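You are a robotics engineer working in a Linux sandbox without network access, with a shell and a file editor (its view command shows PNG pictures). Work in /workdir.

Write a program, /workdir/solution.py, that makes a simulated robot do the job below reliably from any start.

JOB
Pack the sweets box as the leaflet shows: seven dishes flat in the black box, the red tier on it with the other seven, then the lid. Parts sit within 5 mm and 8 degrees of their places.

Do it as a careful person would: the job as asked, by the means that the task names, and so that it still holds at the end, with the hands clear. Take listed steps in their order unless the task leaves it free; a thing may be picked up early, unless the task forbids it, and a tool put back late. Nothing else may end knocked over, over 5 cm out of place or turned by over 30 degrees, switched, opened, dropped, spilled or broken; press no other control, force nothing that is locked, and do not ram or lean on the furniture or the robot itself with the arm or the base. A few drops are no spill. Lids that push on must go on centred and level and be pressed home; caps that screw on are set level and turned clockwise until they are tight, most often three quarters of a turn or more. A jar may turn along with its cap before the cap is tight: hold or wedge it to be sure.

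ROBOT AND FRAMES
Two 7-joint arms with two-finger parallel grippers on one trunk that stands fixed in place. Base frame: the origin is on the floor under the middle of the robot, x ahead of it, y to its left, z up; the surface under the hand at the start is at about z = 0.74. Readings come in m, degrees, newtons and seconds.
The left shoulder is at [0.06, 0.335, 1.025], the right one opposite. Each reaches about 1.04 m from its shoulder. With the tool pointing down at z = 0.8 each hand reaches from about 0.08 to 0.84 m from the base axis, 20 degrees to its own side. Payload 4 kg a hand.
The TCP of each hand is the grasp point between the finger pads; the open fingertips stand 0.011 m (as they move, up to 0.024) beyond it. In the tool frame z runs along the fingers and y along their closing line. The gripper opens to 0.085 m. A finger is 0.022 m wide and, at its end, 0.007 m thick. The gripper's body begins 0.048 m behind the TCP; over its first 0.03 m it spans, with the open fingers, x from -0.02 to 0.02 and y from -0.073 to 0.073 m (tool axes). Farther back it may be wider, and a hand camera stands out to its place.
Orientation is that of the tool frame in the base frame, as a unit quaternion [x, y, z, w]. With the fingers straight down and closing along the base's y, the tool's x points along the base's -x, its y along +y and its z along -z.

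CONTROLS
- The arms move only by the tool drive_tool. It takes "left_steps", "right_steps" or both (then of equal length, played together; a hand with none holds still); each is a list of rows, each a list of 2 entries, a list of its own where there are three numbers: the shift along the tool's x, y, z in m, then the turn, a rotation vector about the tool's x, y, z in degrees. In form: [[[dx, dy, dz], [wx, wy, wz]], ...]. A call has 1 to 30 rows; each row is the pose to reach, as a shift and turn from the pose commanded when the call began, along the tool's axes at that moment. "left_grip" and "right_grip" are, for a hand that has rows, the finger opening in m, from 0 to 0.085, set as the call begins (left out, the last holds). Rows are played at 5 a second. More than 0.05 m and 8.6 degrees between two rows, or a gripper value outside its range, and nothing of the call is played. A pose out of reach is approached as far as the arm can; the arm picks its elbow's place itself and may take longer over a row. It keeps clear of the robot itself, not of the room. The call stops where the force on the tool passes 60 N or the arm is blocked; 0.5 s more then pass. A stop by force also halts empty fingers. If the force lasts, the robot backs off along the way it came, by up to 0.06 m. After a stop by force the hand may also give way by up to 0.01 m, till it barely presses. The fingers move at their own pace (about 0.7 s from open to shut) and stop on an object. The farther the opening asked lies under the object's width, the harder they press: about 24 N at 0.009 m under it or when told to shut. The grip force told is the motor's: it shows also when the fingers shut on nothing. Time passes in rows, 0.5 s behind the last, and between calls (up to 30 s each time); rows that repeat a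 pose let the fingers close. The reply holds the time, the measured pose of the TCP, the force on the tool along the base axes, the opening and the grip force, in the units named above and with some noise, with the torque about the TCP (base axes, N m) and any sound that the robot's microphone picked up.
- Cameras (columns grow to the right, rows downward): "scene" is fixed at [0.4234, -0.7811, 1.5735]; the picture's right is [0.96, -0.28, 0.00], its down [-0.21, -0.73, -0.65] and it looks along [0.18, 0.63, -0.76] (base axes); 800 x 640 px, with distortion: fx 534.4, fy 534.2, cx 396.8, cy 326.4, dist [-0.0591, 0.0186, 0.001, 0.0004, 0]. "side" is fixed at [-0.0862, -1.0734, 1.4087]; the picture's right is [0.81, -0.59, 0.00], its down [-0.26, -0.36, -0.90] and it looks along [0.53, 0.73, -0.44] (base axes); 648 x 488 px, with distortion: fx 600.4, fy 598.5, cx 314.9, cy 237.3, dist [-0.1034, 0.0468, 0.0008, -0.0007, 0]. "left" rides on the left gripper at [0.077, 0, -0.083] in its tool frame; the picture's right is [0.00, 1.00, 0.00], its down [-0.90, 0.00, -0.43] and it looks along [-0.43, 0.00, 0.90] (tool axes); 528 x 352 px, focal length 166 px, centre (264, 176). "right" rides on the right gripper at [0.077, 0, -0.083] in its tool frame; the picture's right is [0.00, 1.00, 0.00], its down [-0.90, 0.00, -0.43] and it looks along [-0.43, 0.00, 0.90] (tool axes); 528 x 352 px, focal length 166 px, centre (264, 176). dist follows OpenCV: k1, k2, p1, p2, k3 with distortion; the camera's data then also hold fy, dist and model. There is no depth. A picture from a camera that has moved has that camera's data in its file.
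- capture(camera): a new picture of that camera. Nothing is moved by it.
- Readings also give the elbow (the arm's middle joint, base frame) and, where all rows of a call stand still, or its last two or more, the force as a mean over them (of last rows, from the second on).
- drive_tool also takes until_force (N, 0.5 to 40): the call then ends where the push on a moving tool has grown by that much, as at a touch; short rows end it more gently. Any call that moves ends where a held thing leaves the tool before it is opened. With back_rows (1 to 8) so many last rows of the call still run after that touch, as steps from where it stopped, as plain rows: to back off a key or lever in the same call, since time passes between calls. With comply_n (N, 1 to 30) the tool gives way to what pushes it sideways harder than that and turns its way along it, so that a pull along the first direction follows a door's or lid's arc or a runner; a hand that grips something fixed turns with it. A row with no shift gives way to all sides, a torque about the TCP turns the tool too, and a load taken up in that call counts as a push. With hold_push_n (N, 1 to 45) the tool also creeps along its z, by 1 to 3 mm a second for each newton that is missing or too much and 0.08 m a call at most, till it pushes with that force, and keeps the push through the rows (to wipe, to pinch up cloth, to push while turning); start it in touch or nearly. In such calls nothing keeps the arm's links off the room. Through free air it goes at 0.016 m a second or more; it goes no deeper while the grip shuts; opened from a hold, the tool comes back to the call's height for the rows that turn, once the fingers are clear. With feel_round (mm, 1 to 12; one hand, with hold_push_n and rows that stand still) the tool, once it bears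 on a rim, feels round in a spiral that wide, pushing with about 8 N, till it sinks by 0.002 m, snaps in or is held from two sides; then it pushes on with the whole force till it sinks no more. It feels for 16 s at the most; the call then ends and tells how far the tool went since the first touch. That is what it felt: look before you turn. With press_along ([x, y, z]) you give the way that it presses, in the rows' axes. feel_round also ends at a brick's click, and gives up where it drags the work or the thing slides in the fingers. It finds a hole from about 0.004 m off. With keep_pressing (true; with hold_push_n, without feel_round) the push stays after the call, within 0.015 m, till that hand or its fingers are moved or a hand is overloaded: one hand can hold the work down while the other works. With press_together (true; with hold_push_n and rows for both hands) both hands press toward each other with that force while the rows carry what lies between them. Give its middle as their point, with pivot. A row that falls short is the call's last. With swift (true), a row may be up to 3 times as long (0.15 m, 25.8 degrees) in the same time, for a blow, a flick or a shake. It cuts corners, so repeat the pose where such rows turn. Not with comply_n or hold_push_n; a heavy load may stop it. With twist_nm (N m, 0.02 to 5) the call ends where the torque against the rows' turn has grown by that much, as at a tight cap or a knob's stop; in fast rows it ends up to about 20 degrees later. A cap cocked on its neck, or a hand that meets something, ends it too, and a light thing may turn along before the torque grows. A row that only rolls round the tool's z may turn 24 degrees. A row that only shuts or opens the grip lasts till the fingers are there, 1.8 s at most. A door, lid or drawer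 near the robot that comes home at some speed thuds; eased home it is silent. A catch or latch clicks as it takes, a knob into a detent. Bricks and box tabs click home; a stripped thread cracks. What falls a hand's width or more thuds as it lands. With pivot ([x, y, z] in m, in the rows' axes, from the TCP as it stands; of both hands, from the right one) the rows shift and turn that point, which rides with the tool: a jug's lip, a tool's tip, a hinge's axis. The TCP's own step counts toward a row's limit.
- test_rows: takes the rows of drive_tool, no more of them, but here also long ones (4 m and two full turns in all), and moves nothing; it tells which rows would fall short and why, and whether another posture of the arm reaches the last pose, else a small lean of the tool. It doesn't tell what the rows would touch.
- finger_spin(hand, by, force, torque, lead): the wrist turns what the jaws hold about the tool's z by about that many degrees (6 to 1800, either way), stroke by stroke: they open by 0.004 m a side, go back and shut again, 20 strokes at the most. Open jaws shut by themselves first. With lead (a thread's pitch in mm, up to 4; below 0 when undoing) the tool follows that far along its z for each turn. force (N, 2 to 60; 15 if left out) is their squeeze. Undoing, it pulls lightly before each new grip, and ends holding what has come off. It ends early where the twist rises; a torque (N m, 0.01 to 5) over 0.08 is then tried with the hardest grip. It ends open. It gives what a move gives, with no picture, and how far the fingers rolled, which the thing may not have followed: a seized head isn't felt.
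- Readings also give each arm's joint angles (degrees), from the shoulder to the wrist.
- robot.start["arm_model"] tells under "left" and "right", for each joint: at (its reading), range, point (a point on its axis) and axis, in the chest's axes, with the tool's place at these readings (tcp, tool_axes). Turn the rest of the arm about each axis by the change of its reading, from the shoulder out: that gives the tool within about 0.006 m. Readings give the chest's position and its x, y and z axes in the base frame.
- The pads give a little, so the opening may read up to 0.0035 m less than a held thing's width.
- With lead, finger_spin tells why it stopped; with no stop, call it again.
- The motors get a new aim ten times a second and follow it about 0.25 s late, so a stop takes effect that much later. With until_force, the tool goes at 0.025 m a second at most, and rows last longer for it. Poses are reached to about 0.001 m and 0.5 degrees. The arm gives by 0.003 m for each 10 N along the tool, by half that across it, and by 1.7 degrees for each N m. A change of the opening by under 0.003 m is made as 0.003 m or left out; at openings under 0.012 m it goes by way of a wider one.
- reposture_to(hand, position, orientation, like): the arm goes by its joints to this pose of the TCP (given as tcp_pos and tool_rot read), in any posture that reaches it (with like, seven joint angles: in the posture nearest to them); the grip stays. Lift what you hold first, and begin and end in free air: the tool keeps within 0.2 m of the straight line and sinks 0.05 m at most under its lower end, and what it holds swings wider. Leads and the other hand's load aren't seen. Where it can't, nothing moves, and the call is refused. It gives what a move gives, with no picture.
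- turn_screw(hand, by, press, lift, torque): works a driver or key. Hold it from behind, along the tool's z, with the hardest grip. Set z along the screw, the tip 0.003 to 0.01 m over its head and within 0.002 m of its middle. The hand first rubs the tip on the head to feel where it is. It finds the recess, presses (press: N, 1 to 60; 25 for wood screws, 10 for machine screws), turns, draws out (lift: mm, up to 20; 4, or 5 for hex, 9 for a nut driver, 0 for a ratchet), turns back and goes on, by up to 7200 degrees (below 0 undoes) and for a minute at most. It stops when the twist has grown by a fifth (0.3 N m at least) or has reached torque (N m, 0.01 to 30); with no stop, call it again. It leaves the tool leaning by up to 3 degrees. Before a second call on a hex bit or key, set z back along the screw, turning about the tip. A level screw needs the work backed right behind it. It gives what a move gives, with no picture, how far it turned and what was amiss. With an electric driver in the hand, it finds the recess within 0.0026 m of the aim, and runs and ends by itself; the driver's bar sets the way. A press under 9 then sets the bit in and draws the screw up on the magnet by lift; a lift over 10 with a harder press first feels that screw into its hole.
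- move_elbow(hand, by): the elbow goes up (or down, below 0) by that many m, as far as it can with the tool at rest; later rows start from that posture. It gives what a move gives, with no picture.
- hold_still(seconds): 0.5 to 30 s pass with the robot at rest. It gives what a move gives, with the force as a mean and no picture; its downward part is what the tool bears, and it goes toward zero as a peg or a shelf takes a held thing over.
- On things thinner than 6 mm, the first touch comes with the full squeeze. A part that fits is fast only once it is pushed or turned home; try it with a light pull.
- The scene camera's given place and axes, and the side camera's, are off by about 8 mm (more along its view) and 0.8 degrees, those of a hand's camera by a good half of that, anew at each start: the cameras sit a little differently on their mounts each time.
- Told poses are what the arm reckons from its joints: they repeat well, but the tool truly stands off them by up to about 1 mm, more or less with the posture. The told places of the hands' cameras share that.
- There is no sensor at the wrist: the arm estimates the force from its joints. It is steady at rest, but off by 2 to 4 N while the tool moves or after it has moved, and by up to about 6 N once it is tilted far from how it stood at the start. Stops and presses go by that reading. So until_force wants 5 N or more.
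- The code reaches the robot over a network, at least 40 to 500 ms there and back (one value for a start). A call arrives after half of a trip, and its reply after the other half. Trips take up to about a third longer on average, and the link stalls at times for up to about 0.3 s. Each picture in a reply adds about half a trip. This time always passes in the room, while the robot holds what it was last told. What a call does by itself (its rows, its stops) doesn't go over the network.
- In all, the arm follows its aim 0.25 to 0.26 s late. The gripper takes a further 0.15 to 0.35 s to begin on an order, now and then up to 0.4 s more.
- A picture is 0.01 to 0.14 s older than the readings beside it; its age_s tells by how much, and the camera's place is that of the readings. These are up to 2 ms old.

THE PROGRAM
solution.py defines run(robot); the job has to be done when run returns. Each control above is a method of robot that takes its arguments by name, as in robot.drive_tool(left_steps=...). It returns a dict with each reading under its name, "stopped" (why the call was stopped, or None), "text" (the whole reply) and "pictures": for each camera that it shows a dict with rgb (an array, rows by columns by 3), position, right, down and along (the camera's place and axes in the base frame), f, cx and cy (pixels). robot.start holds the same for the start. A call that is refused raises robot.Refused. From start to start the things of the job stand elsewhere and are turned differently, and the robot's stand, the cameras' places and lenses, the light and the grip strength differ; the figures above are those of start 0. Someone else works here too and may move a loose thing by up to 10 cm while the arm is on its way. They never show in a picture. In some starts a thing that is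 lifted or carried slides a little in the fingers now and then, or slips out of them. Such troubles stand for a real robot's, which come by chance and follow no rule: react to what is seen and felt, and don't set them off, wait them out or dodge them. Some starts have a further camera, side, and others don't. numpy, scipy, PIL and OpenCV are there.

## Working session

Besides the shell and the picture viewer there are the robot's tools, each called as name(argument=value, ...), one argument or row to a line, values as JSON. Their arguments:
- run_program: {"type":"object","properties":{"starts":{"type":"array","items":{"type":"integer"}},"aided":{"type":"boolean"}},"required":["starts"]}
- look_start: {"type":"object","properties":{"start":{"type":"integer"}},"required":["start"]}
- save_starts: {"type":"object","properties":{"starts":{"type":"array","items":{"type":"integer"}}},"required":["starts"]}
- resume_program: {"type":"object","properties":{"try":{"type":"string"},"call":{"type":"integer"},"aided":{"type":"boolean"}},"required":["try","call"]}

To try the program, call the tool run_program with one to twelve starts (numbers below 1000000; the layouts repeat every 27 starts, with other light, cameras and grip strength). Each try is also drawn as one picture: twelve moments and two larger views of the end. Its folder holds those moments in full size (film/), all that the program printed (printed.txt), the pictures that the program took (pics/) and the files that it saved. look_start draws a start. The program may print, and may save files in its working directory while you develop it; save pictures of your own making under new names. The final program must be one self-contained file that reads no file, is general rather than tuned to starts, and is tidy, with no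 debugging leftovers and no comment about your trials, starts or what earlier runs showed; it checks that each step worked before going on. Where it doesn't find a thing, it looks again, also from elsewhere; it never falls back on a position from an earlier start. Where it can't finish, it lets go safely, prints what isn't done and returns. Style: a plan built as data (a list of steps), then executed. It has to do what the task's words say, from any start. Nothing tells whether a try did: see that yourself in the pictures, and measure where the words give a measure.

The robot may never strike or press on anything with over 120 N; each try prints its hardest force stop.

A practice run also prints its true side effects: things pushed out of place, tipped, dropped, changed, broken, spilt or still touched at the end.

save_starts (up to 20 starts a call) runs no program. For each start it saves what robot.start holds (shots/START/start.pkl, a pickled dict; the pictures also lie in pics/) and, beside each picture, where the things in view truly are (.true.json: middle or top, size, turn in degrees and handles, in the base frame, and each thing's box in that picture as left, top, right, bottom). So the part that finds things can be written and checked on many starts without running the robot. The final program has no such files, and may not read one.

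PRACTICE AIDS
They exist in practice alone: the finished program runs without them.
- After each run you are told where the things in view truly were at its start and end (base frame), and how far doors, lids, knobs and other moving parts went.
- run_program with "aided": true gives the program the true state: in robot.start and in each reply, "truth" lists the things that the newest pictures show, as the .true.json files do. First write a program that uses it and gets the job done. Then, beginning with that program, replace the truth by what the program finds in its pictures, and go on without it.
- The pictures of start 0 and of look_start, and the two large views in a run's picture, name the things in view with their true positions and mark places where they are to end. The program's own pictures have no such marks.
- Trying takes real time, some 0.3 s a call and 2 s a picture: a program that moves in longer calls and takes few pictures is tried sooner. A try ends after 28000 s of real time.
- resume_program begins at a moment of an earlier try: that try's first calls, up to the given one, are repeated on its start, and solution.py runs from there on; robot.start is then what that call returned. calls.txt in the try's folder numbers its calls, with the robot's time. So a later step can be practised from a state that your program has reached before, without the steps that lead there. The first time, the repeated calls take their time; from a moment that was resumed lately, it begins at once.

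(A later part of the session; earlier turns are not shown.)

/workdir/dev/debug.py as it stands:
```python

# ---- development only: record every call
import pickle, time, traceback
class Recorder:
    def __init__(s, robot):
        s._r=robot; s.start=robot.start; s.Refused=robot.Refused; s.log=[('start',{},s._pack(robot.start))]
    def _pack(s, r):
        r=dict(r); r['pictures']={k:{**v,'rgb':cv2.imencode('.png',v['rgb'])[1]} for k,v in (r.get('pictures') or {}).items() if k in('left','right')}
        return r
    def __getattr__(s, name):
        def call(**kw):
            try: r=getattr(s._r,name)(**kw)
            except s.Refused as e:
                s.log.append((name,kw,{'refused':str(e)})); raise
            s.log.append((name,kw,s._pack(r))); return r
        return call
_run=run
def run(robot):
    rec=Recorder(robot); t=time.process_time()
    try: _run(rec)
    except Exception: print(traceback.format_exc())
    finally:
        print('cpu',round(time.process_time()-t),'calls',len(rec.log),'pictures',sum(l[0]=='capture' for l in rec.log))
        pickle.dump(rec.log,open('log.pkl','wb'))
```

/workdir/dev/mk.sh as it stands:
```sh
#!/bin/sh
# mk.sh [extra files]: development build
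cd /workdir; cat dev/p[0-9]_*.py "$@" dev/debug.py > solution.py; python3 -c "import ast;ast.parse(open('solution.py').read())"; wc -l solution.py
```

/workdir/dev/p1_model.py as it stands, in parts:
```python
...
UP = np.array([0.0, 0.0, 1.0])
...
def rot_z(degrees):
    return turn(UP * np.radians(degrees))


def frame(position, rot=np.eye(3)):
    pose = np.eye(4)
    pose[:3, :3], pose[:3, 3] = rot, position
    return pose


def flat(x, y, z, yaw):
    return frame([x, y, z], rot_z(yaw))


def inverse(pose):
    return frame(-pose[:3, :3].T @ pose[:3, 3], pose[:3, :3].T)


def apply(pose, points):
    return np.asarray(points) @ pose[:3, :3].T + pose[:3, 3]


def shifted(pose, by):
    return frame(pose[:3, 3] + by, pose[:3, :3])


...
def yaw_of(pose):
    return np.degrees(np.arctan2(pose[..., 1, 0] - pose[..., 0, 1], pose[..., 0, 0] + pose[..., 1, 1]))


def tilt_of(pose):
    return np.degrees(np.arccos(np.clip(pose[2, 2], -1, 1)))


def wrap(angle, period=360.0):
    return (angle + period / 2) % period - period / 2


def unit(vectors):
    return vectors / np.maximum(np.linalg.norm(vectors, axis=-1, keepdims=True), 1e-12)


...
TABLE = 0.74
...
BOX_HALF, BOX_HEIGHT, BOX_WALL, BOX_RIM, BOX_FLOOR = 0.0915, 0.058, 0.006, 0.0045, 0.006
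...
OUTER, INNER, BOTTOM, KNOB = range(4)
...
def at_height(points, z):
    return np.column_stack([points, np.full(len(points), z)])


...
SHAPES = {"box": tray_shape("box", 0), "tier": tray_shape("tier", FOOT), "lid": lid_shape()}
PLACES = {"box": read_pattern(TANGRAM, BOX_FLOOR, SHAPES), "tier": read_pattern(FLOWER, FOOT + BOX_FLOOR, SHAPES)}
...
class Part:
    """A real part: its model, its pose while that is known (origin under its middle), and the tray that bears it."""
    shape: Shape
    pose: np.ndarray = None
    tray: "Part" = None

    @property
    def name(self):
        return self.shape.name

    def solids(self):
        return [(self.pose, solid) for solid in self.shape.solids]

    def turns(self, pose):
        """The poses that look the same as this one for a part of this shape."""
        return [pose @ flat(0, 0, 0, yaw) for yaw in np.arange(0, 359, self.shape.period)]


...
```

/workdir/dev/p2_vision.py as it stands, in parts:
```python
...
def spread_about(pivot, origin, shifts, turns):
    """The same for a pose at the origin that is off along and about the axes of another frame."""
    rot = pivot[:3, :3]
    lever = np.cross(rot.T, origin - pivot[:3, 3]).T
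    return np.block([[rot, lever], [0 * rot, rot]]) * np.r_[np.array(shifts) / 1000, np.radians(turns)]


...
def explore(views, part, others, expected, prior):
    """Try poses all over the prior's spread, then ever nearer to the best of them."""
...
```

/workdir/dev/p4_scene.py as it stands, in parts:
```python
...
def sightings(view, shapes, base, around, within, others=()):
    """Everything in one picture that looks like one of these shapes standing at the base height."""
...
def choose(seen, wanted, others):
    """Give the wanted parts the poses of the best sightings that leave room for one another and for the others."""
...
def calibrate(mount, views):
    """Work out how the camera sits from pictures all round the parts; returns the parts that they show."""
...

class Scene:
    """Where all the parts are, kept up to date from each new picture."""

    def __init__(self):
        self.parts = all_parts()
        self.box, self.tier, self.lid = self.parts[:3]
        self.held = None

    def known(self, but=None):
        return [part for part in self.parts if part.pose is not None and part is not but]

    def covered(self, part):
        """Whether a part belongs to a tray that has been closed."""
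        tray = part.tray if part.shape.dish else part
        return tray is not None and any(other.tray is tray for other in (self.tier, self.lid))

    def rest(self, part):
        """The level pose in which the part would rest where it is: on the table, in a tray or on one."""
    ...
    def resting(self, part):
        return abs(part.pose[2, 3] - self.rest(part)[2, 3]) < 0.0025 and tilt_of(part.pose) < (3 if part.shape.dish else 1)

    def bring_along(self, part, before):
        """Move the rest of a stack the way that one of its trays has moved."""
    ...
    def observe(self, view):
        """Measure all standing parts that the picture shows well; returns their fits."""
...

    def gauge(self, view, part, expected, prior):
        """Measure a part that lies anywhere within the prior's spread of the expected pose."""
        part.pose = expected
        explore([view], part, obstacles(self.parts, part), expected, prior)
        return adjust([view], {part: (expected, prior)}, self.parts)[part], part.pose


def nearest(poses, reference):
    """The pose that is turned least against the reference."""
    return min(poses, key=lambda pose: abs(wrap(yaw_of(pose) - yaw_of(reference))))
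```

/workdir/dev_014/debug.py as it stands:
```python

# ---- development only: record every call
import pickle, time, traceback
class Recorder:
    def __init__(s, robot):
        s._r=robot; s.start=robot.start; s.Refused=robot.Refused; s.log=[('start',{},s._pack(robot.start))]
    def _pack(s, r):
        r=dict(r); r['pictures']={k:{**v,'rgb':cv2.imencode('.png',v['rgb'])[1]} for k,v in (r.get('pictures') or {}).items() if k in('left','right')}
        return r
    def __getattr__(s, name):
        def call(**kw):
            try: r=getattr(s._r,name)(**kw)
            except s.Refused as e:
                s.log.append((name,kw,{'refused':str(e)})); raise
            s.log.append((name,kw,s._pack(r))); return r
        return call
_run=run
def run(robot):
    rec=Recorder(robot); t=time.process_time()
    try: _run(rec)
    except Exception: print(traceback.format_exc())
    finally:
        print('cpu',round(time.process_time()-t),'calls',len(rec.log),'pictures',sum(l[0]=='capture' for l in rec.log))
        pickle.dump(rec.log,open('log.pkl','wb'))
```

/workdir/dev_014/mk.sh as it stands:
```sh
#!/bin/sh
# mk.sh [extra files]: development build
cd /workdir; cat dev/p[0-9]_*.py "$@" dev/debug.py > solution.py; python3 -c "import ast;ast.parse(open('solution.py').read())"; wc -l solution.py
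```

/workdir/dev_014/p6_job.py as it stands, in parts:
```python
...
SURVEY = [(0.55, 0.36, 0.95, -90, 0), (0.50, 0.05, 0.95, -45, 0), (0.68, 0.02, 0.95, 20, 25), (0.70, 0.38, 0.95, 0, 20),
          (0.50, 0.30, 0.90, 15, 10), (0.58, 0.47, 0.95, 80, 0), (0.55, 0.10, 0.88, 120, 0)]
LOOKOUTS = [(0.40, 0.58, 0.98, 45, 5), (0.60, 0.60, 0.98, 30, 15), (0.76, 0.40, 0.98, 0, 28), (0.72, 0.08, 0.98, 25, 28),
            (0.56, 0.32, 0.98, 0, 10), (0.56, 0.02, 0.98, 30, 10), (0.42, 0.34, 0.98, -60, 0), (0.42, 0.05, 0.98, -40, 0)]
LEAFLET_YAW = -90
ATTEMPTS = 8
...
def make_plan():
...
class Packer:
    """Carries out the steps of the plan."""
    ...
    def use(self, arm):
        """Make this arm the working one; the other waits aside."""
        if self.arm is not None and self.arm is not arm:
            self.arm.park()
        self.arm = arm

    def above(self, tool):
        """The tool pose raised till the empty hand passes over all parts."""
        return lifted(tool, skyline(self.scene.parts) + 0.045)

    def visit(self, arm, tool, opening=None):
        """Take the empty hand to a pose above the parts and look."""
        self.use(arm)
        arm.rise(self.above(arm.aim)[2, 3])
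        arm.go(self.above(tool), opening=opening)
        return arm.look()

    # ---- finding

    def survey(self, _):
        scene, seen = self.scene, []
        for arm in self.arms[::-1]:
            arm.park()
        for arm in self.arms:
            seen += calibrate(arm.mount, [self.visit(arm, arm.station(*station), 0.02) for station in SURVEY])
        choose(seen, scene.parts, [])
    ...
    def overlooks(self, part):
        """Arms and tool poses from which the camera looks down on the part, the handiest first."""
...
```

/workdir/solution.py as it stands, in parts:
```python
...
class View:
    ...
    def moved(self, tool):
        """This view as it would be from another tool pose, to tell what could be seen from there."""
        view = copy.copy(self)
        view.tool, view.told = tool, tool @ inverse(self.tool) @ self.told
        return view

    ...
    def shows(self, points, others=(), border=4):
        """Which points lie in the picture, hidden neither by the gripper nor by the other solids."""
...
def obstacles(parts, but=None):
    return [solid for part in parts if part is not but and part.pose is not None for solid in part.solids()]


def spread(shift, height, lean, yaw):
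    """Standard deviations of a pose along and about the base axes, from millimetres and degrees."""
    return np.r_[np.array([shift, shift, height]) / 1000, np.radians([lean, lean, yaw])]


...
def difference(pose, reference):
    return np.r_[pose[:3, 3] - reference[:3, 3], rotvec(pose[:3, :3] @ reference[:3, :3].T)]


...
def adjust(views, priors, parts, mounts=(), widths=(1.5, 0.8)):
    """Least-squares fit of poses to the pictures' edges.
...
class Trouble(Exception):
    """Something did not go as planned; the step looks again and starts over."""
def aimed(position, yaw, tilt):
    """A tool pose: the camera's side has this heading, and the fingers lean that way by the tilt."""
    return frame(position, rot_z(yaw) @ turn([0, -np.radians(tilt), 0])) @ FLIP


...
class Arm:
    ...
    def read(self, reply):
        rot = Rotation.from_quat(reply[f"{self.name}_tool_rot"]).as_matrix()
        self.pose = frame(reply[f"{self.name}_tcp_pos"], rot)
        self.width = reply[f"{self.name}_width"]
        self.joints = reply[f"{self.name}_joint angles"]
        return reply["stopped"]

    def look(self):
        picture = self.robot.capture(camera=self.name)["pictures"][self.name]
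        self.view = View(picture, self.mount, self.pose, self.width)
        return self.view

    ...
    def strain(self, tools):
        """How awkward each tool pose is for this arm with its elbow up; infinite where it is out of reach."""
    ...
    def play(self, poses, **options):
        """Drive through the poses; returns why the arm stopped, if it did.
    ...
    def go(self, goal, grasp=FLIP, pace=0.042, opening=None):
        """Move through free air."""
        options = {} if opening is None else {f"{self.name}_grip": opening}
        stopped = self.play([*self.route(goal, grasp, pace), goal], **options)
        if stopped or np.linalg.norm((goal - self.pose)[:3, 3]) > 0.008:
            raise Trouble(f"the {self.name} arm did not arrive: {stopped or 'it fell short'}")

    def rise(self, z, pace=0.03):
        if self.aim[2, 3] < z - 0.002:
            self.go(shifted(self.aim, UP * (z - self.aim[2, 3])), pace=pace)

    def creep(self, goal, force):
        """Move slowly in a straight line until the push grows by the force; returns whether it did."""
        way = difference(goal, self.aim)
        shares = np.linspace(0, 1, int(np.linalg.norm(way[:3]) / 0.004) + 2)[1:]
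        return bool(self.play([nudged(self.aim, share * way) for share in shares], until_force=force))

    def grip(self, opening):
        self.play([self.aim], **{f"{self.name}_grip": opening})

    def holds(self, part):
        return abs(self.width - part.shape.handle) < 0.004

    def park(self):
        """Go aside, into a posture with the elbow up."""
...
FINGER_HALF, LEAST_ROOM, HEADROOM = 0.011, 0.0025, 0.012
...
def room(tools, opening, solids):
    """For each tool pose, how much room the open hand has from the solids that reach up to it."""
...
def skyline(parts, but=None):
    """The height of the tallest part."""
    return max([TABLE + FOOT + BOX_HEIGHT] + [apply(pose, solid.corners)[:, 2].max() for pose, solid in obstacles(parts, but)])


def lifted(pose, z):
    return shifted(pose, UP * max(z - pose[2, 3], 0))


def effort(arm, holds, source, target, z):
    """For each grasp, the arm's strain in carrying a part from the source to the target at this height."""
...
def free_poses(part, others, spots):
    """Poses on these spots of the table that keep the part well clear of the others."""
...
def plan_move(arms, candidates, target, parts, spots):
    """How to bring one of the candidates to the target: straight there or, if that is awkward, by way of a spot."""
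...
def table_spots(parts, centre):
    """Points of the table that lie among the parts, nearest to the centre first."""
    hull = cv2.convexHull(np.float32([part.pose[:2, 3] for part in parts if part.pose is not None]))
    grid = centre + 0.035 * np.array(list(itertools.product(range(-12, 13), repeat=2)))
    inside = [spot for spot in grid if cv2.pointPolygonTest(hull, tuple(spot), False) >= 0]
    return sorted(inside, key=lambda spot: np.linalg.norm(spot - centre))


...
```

```bash
cd /workdir && python3 - <<'EOF'
p='dev/p1_model.py'; s=open(p).read()
s=s.replace('''    """A real part: its model, its pose while that is known (origin under its middle), and the tray that bears it."""
    shape: Shape
    pose: np.ndarray = None
    tray: "Part" = None
''','''    """A real part: its model, its pose (origin under its middle) and the tray that bears it.

    While the part is lost it has no pose, and 'last' tells where it was.
    """
    shape: Shape
    pose: np.ndarray = None
    tray: "Part" = None
    last: np.ndarray = None
''')
s=s.replace('''    def turns(self, pose):''','''    def lose(self):
        if self.pose is not None:
            self.last, self.pose = self.pose, None

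    def turns(self, pose):''')
open(p,'w').write(s)

p='dev/p4_scene.py'; s=open(p).read()
a=s.index("    def gauge(self"); b=s.index("def nearest(poses")
s=s[:a]+'''    def gauge(self, views, part, expected, likely, possible):
        """Measure a part that is likely to be near the expected pose but may be farther off; returns the fit."""
        trials = []
        for prior, credit in ((likely, 1.1), (possible, 1.0)):
            part.pose = expected
            explore(views, part, obstacles(self.parts, part), expected, prior)
            fit = adjust(views, {part: (expected, prior)}, self.parts)[part]
            trials.append((credit * fit.share, fit, part.pose))
        print('      gauge', *['%.2f %d %s' % (f.share, f.count, show(p, expected)) for _, f, p in trials])  # DBG
        _, fit, part.pose = max(trials, key=lambda trial: trial[0])
        if fit.share < 0.42:
            part.pose = expected
            return None
        return fit

    def gauge_held(self, view):
        """Measure how the held part sits between the pads, which let it slide and turn only in some ways."""
        part, up = self.held, self.held.pose[:3, 2]
        along = unit(np.cross(view.tool[:3, 1], up))
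        pads = frame(apply(view.tool, 0.015 * UP), np.column_stack([along, np.cross(up, along), up]))
        priors = [spread_about(pads, part.pose[:3, 3], *play) for play in (WALL_PLAY if part.name in PLACES else KNOB_PLAY)]
        self.gauge([view], part, part.pose, *priors)

    def recover(self, view):
        """Seek the lost parts in a picture: on the table, in the open trays and at the height where they were."""
        self.observe(view)
        lost = [part for part in self.parts if part.pose is None]
        seen = sightings(view, {part.shape for part in lost}, TABLE, view.middle, 0.24, self.known())
        for tray in (self.box, self.tier):
            if tray.pose is not None and not self.covered(tray):
                floor = self.rest(tray)[2, 3] + tray.shape.top + BOX_FLOOR - BOX_HEIGHT
                seen += sightings(view, {part.shape for part in lost if part.shape.dish}, floor, tray.pose[:3, 3],
                                  BOX_HALF, self.known())
        for part in choose([one for one in seen if one.merit > 12], lost, self.known()):
            if part.last is not None:
                part.pose = nearest(part.turns(part.pose), part.last)
                self.bring_along(part, part.last)


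'''+s[b:]
s=s.replace('''class Scene:
    """Where''','''KNOB_PLAY = [([1.5, 0.5, 0.4], [0.3, 0.4, 4]), ([3, 0.6, 3], [1.2, 4, 4])]
WALL_PLAY = [([1.5, 0.5, 0.4], [2, 0.4, 0.3]), ([3, 0.6, 3], [2.5, 4, 0.5])]


class Scene:
    """Where''')
s=s.replace('''        return abs(part.pose[2, 3] - self.rest(part)[2, 3]) < 0.0025 and tilt_of(part.pose) < (3 if part.shape.dish else 1)
''','''        """Whether all corners of the part are down on what bears it."""
        heights = apply(part.pose, at_height(part.shape.outline, 0))[:, 2] - self.rest(part)[2, 3]
        return heights.max() < (0.005 if part.shape.dish else 0.0035)
''')
open(p,'w').write(s)

p='dev/p6_job.py'; s=open(p).read()
a=s.index("    # ---- finding")
s=s[:a]+'''    def overlooks(self, point, height):
        """Arms and tool poses that look down on a point from different sides, the handiest first."""
        options, chosen = [], []
        for arm, yaw, tilt, back in itertools.product(self.arms, range(0, 360, 30), (0, 12, 24), (0.045, 0.09, 0.14)):
            tool = self.above(aimed(point + rot_z(yaw) @ [-back, 0, height], yaw, tilt))
            options.append((float(arm.strain(tool)) + tilt / 24 + 25 * back + 3 * (arm is not self.arm), yaw, arm, tool))
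        for cost, yaw, arm, tool in sorted(options, key=lambda option: option[0]):
            if cost < np.inf and all(abs(wrap(yaw - other)) > 70 for other, _, _ in chosen):
                chosen.append((yaw, arm, tool))
        return [(arm, tool) for _, arm, tool in chosen]

    def around(self, part):
        """Pictures of a part from one side after another."""
        for arm, tool in self.overlooks(apply(part.pose, UP * part.shape.top), 0.06):
            yield self.visit(arm, tool)

    # ---- finding

    def survey(self, _):
        scene, seen = self.scene, []
        for arm in self.arms[::-1]:
            arm.park()
        for arm in self.arms:
            seen += calibrate(arm.mount, [self.visit(arm, arm.station(*station), 0.02) for station in SURVEY])
        choose(seen, scene.parts, [])
        for part in scene.parts:
            self.find(part)
        scene.box.pose = nearest(scene.box.turns(scene.box.pose), flat(0, 0, 0, LEAFLET_YAW))
        self.spots = table_spots(scene.parts, scene.box.pose[:2, 3])

    def find(self, part):
        """Look from one place after another, first near where the part was, until its pose is known."""
        if part.pose is not None:
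            return
        places = [] if part.last is None else self.overlooks(np.r_[part.last[:2, 3], TABLE], 0.15)[:3]
        places += [(arm, arm.station(*station)) for arm in sorted(self.arms, key=lambda arm: arm is not self.arm)
                   for station in LOOKOUTS]
        for arm, tool in places:
            self.scene.recover(self.visit(arm, tool, 0.02))
            if part.pose is not None:
                print('   found', part.name, 'call', len(arm.robot.log), part.last is not None and show(part.pose, part.last))  # DBG
                return
        raise Trouble(f"the {part.name} part is nowhere to be seen")

    def review(self, part):
        """Measure a part anew, from other sides if need be; if no picture shows it, it is lost."""
        if not any(part in self.scene.observe(view) for view in itertools.islice(self.around(part), 2)):
            part.lose()
            raise Trouble(f"the {part.name} part is no longer where it was")

    # ---- picking and placing

    def pick(self, move):
        """Grip the part and lift it."""
        arm, part, scene = move.arm, move.part, self.scene
        planned = part.pose
        if part not in scene.observe(self.visit(arm, part.pose @ move.grasp, part.shape.opening)):
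            self.review(part)
            self.use(arm)
        tool = part.pose @ move.grasp
        print('   pick off', show(part.pose, planned))  # DBG
        if (np.linalg.norm((part.pose - planned)[:3, 3]) > 0.012 or abs(wrap(yaw_of(part.pose) - yaw_of(planned))) > 6
                or room(tool[None], part.shape.opening, obstacles(scene.parts, part))[0] < 0.0015):
            raise Trouble(f"the {part.name} part has been moved")
        arm.go(self.above(tool), opening=part.shape.opening)
        if arm.creep(tool, 7) and arm.pose[2, 3] > tool[2, 3] + 0.002:
            raise Trouble(f"the fingers met something above the {part.name} part")
        arm.grip(0)
        self.check_grip(arm, part)
        scene.held, part.tray = part, None
        self.lift(move)

    def check_grip(self, arm, part):
        if not arm.holds(part):
            raise Trouble(f"the fingers do not hold the {part.name} part")

    def carry(self, move, pose, pace=0.028):
        try:
            move.arm.go(pose @ move.grasp, move.grasp, pace)
        finally:
            move.part.pose = move.arm.pose @ inverse(move.grasp)
        self.check_grip(move.arm, move.part)

    def aloft(self, part, pose):
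        """The pose raised till the held part passes over all others."""
        return lifted(pose, skyline(self.scene.parts, part) + HEADROOM)

    def lift(self, move):
        self.carry(move, self.aloft(move.part, move.part.pose), 0.015)

    def vantage(self, move, tray, spurned):
        """Where to hold the part so that the camera sees past it to walls of the tray that run both ways."""
        hover, rim = self.aloft(move.part, move.target), np.flatnonzero(tray.shape.edges != BOTTOM)
        points = apply(tray.pose, tray.shape.points[rim] + 0.002 * UP)
        crosswise = np.abs(tray.shape.tangents[rim, 0]) < 0.5
        best = (-np.inf, hover)
        for far, way in [(0, 0), *itertools.product((0.035, 0.06, 0.085, 0.115, 0.15), range(0, 360, 30))]:
            pose = shifted(hover, far * rot_z(way)[0])
            if (move.arm.strain(pose @ move.grasp) < np.inf
                    and all(np.linalg.norm((pose - other)[:3, 3]) > 0.05 for other in spurned)):
                shown = move.arm.view.moved(pose @ move.grasp).shows(points, Part(move.part.shape, pose).solids())
                score = min(shown[crosswise].sum(), shown[~crosswise].sum(), 30) - 110 * far
                best = max(best, (score, pose), key=lambda trial: trial[0])
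        return best[1]

    def line_up(self, move, step):
        """Bring the held part over its target and correct both its grasp and the target from a picture."""
        arm, part, scene = move.arm, move.part, self.scene
        tray, spurned = getattr(scene, step.tray) if move.final else None, []
        for _ in range(4):
            self.carry(move, self.vantage(move, tray, spurned) if tray else self.aloft(part, move.target))
            view, before = arm.look(), move.target @ move.grasp
            scene.gauge_held(view)
            move.grasp = inverse(part.pose) @ arm.pose
            fits = scene.observe(view)
            if tray and tray not in fits:
                spurned.append(part.pose)
                print('   tray not seen')  # DBG
                continue
            if tray:
                move.target = nearest(part.turns(scene.rest(tray) @ step.place), move.target)
            tool = move.target @ move.grasp
            change = difference(tool, before)
            print('   target off', show(tool, before), tray and '%.2f %d %s' % (fits[tray].share, fits[tray].count, np.round(fits[tray].sigmas[[0, 1, 5]] * [1e3, 1e3, 57.3], 2)))  # DBG
            if np.linalg.norm(change[:3]) < 0.006 and np.linalg.norm(change[3:]) < 0.05:
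                break
            if arm.strain(tool) == np.inf and np.linalg.norm(change[:3]) > 0.012:
                raise Trouble(f"the place of the {part.name} part is now out of reach")
        else:
            raise Trouble(f"the {part.name} part cannot be lined up with its place")
        if room(tool[None], part.shape.handle + 0.006, obstacles(scene.parts, part))[0] < 0.0003:
            raise Trouble(f"the hand has no room at the place of the {part.name} part")
        self.carry(move, self.aloft(part, move.target))

    def lower(self, move):
        """Lower the held part and ease it past light rubbing; returns whether it has come down."""
        arm, goal = move.arm, shifted(move.target, -0.001 * UP) @ move.grasp
        touched = arm.creep(goal, 7)
        short = arm.pose[2, 3] - goal[2, 3]
        print('   down', touched, show(arm.pose, goal), 'call', len(arm.robot.log))  # DBG
        if touched and short < 0.013 and arm.holds(move.part):
            arm.play(2 * [shifted(goal, UP * max(short - 0.006, 0))])
            print('   pressed', show(arm.pose, goal), arm.robot.log[-1][2][arm.name + '_contact_force'])  # DBG
            arm.play([arm.pose])
        move.part.pose = arm.pose @ inverse(move.grasp)
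        self.check_grip(arm, move.part)
        return short < 0.013

    def set_down(self, move, step):
        """Lower the held part onto its target, let go and look at it."""
        arm, part, scene = move.arm, move.part, self.scene
        for _ in range(3):
            self.line_up(move, step)
            if self.lower(move):
                break
            self.lift(move)
        else:
            raise Trouble(f"the {part.name} part does not go down into its place")
        arm.grip(part.shape.opening - 0.004)
        scene.held, part.pose = None, move.target
        arm.rise(self.above(arm.aim)[2, 3], 0.02)
        views = [arm.look()]
        if move.final and not part.shape.dish:
            views += itertools.islice(self.around(part), 2)
        if not scene.gauge(views, part, move.target, spread(2, 0.6, 0.2, 2.5), spread(4, 5, 0.3 / part.shape.radius, 5)):
            part.lose()
            raise Trouble(f"the {part.name} part cannot be seen where it was set down")
        print('   after', show(part.pose, move.target))  # DBG
        if move.final and self.seated(step):
            part.tray = getattr(scene, step.tray)
        scene.observe(views[0])

    def seated(self, step):
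        """Whether the step's part lies flat at its place."""
        part, tray = step.part, getattr(self.scene, step.tray)
        if part is None or part.pose is None or tray.pose is None:
            return False
        place = nearest(part.turns(tray.pose @ step.place), part.pose)
        return (self.scene.resting(part) and np.linalg.norm((part.pose - place)[:3, 3]) < 0.0035
                and abs(wrap(yaw_of(part.pose) - yaw_of(place))) < 5)

    def set_aside(self, move):
        """Put the held part down on the nearest free spot of the table that the arm reaches."""
        arm, part, scene = move.arm, move.part, self.scene
        self.lift(move)
        spots = sorted(self.spots, key=lambda spot: np.linalg.norm(spot - part.pose[:2, 3]))
        options = []
        for pose in itertools.islice(free_poses(part, scene.parts, spots), 150):
            cost = effort(arm, move.grasp[None], part.pose, pose, part.pose[2, 3])[0]
            if cost < np.inf and room((pose @ move.grasp)[None], part.shape.opening, obstacles(scene.parts, part))[0] > 0.006:
                options.append((cost + 5 * np.linalg.norm((pose - part.pose)[:2, 3]), len(options), pose))
        if not options:
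            raise Trouble(f"no free spot for the {part.name} part")
        move.target, move.final = min(options)[2], False
        self.set_down(move, None)

    def let_go(self, move):
        """Get the hand empty and clear after a move has gone wrong."""
        arm, part, scene = move.arm, move.part, self.scene
        for _ in range(3):
            if scene.held and arm.holds(part):
                try:
                    self.set_aside(move)
                except Trouble as trouble:
                    print(f"set the {part.name} part aside: {trouble}")
        if scene.held:
            if arm.width > 0.002:
                arm.creep(shifted(arm.aim, UP * (TABLE - part.pose[2, 3])), 7)
            part.lose()
            scene.held = None
        if arm is self.arm:
            arm.grip(max(part.shape.opening, arm.width))
            arm.rise(self.above(arm.aim)[2, 3], 0.02)

    def put(self, step):
        scene, tray = self.scene, getattr(self.scene, step.tray)
        for _ in range(ATTEMPTS):
            taken = [other.part for other in self.plan]
            candidates = [step.part] if step.part else [part for part in scene.parts
                                                        if part.name == step.kind and part not in taken]
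            for part in (tray, *candidates):
                self.find(part)
            if self.seated(step):
                step.part.tray = tray
                return
            move = plan_move({arm: 0.7 * (arm is not self.arm) for arm in self.arms}, candidates,
                             scene.rest(tray) @ step.place, scene.parts, self.spots)
            print(step, move.arm.name, move.final, round(move.cost, 1), 'tilt', round(np.degrees(np.arcsin(move.grasp[2, 0]))), 'call', len(move.arm.robot.log))  # DBG
            try:
                self.pick(move)
                step.part = move.part
                self.set_down(move, step)
            except Trouble as trouble:
                print(f"{step}: {trouble}")
                self.let_go(move)
        if not self.seated(step):
            raise Trouble("all attempts failed")

    def inspect(self, step):
        """Look at all the dishes in the tray and put right those that are off their places."""
        scene, tray = self.scene, getattr(self.scene, step.tray)
        steps = [other for other in self.plan if other.action == "put" and other.tray == step.tray and SHAPES[other.kind].dish]
        for _ in range(3):
            unseen = {other.part for other in steps}
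            for view in self.around(tray):
                fits = scene.observe(view)
                unseen -= {part for part, fit in fits.items() if fit.share > 0.55}
                print('   inspect', *['%s %.2f %s' % (o.kind, fits[o.part].share if o.part in fits else 0, show(o.part.pose, nearest(o.part.turns(tray.pose @ o.place), o.part.pose))) for o in steps], sep='\\n      ')  # DBG
                if not unseen:
                    break
            for part in unseen:
                part.tray = None
                part.lose()
            if all(self.seated(other) for other in steps):
                return
            for other in steps:
                self.put(other)
        raise Trouble("the dishes do not stay at their places")


def run(robot):
    plan = make_plan()
    packer = Packer(robot, plan)
    for number, step in enumerate(plan):
        try:
            getattr(packer, step.action)(step)
        except Trouble as trouble:
            print(f"{step}: {trouble}\\nNot done: {'; '.join(map(str, plan[number:]))}")
            break
    else:
        print("The box is packed.")
    packer.arm.park()
'''
open(p,'w').write(s)
p='dev/debug.py'; s=open(p).read()
s=s.replace("class Recorder:","def show(a,b): return ' '.join('%.1f'%x for x in difference(a,b)*[1e3,1e3,1e3,57.3,57.3,57.3]).join('[]')\nclass Recorder:")
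open(p,'w').write(s)
EOF
cat >> dev/lib.py <<'EOF'
built.show=show=lambda a,b: ' '.join('%.1f'%x for x in difference(a,b)*[1e3,1e3,1e3,57.3,57.3,57.3]).join('[]')
EOF
sh dev/mk.sh; python3 -m pyflakes solution.py 2>/dev/null | head; cat tmp/pl.py
```

```text
1554 solution.py
import sys; sys.path.insert(0,'dev')
from truth import *
class R: pass
for i in range(int(sys.argv[1]),27,2):
    r=R(); r.start=pickle.load(open(f'shots/{i}/start.pkl','rb')); arms=[Arm(r,h) for h in('left','right')]
    parts=start_truth(i); by=lambda n:[p for p in parts if p.name==n]
    box,tier,lid=by('box')[0],by('tier')[0],by('lid')[0]
    box.pose=min(box.turns(box.pose),key=lambda p:abs(wrap(yaw_of(p)+90)))
    spots=table_spots(parts,box.pose[:2,3]); on=flat(0,0,BOX_HEIGHT-FOOT,0)
    steps=[(n,box,p) for n,p in PLACES['box']]+[('tier',box,on)]+[(n,tier,p) for n,p in PLACES['tier'] if n!='orange']+[('lid',tier,flat(0,0,BOX_HEIGHT,0))]
    last=arms[1]; t=time.time(); print(i,end=': ')
    for n,tray,pl in steps:
        for k in range(3):
            try: m=plan_move({a:0.7*(a is not last) for a in arms},[p for p in by(n) if p.tray is None],tray.pose@pl,parts,spots)
            except Trouble as e: print('FAIL',n,end=' '); break
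            last=m.arm; tl=np.degrees(np.arcsin(m.grasp[2,0]))
            print('%s%s %s%.0f/%.1f'%('' if m.final else '*',n[:3],m.arm.name[0].upper(),tl,m.cost),end=' ')
            m.part.pose=m.target
            if m.final: m.part.tray=tray; m.part.pose=tray.pose@pl; break
    print(round(time.time()-t))
```

```bash
cd /workdir && python3 - <<'EOF'
p='dev/p6_job.py'; s=open(p).read()
s=s.replace('''        scene.held, part.pose = None, move.target
        arm.rise(self.above(arm.aim)[2, 3], 0.02)
        views = [arm.look()]
''','''        part.pose = move.target
        arm.rise(self.above(arm.aim)[2, 3], 0.02)
        views = [arm.look()]
        scene.observe(views[0])
        scene.held = None
''')
s=s.replace('''            part.tray = getattr(scene, step.tray)
        scene.observe(views[0])
''','''            part.tray = getattr(scene, step.tray)
''')
open(p,'w').write(s)
EOF
sh dev/mk.sh
```

```text
1555 solution.py
```

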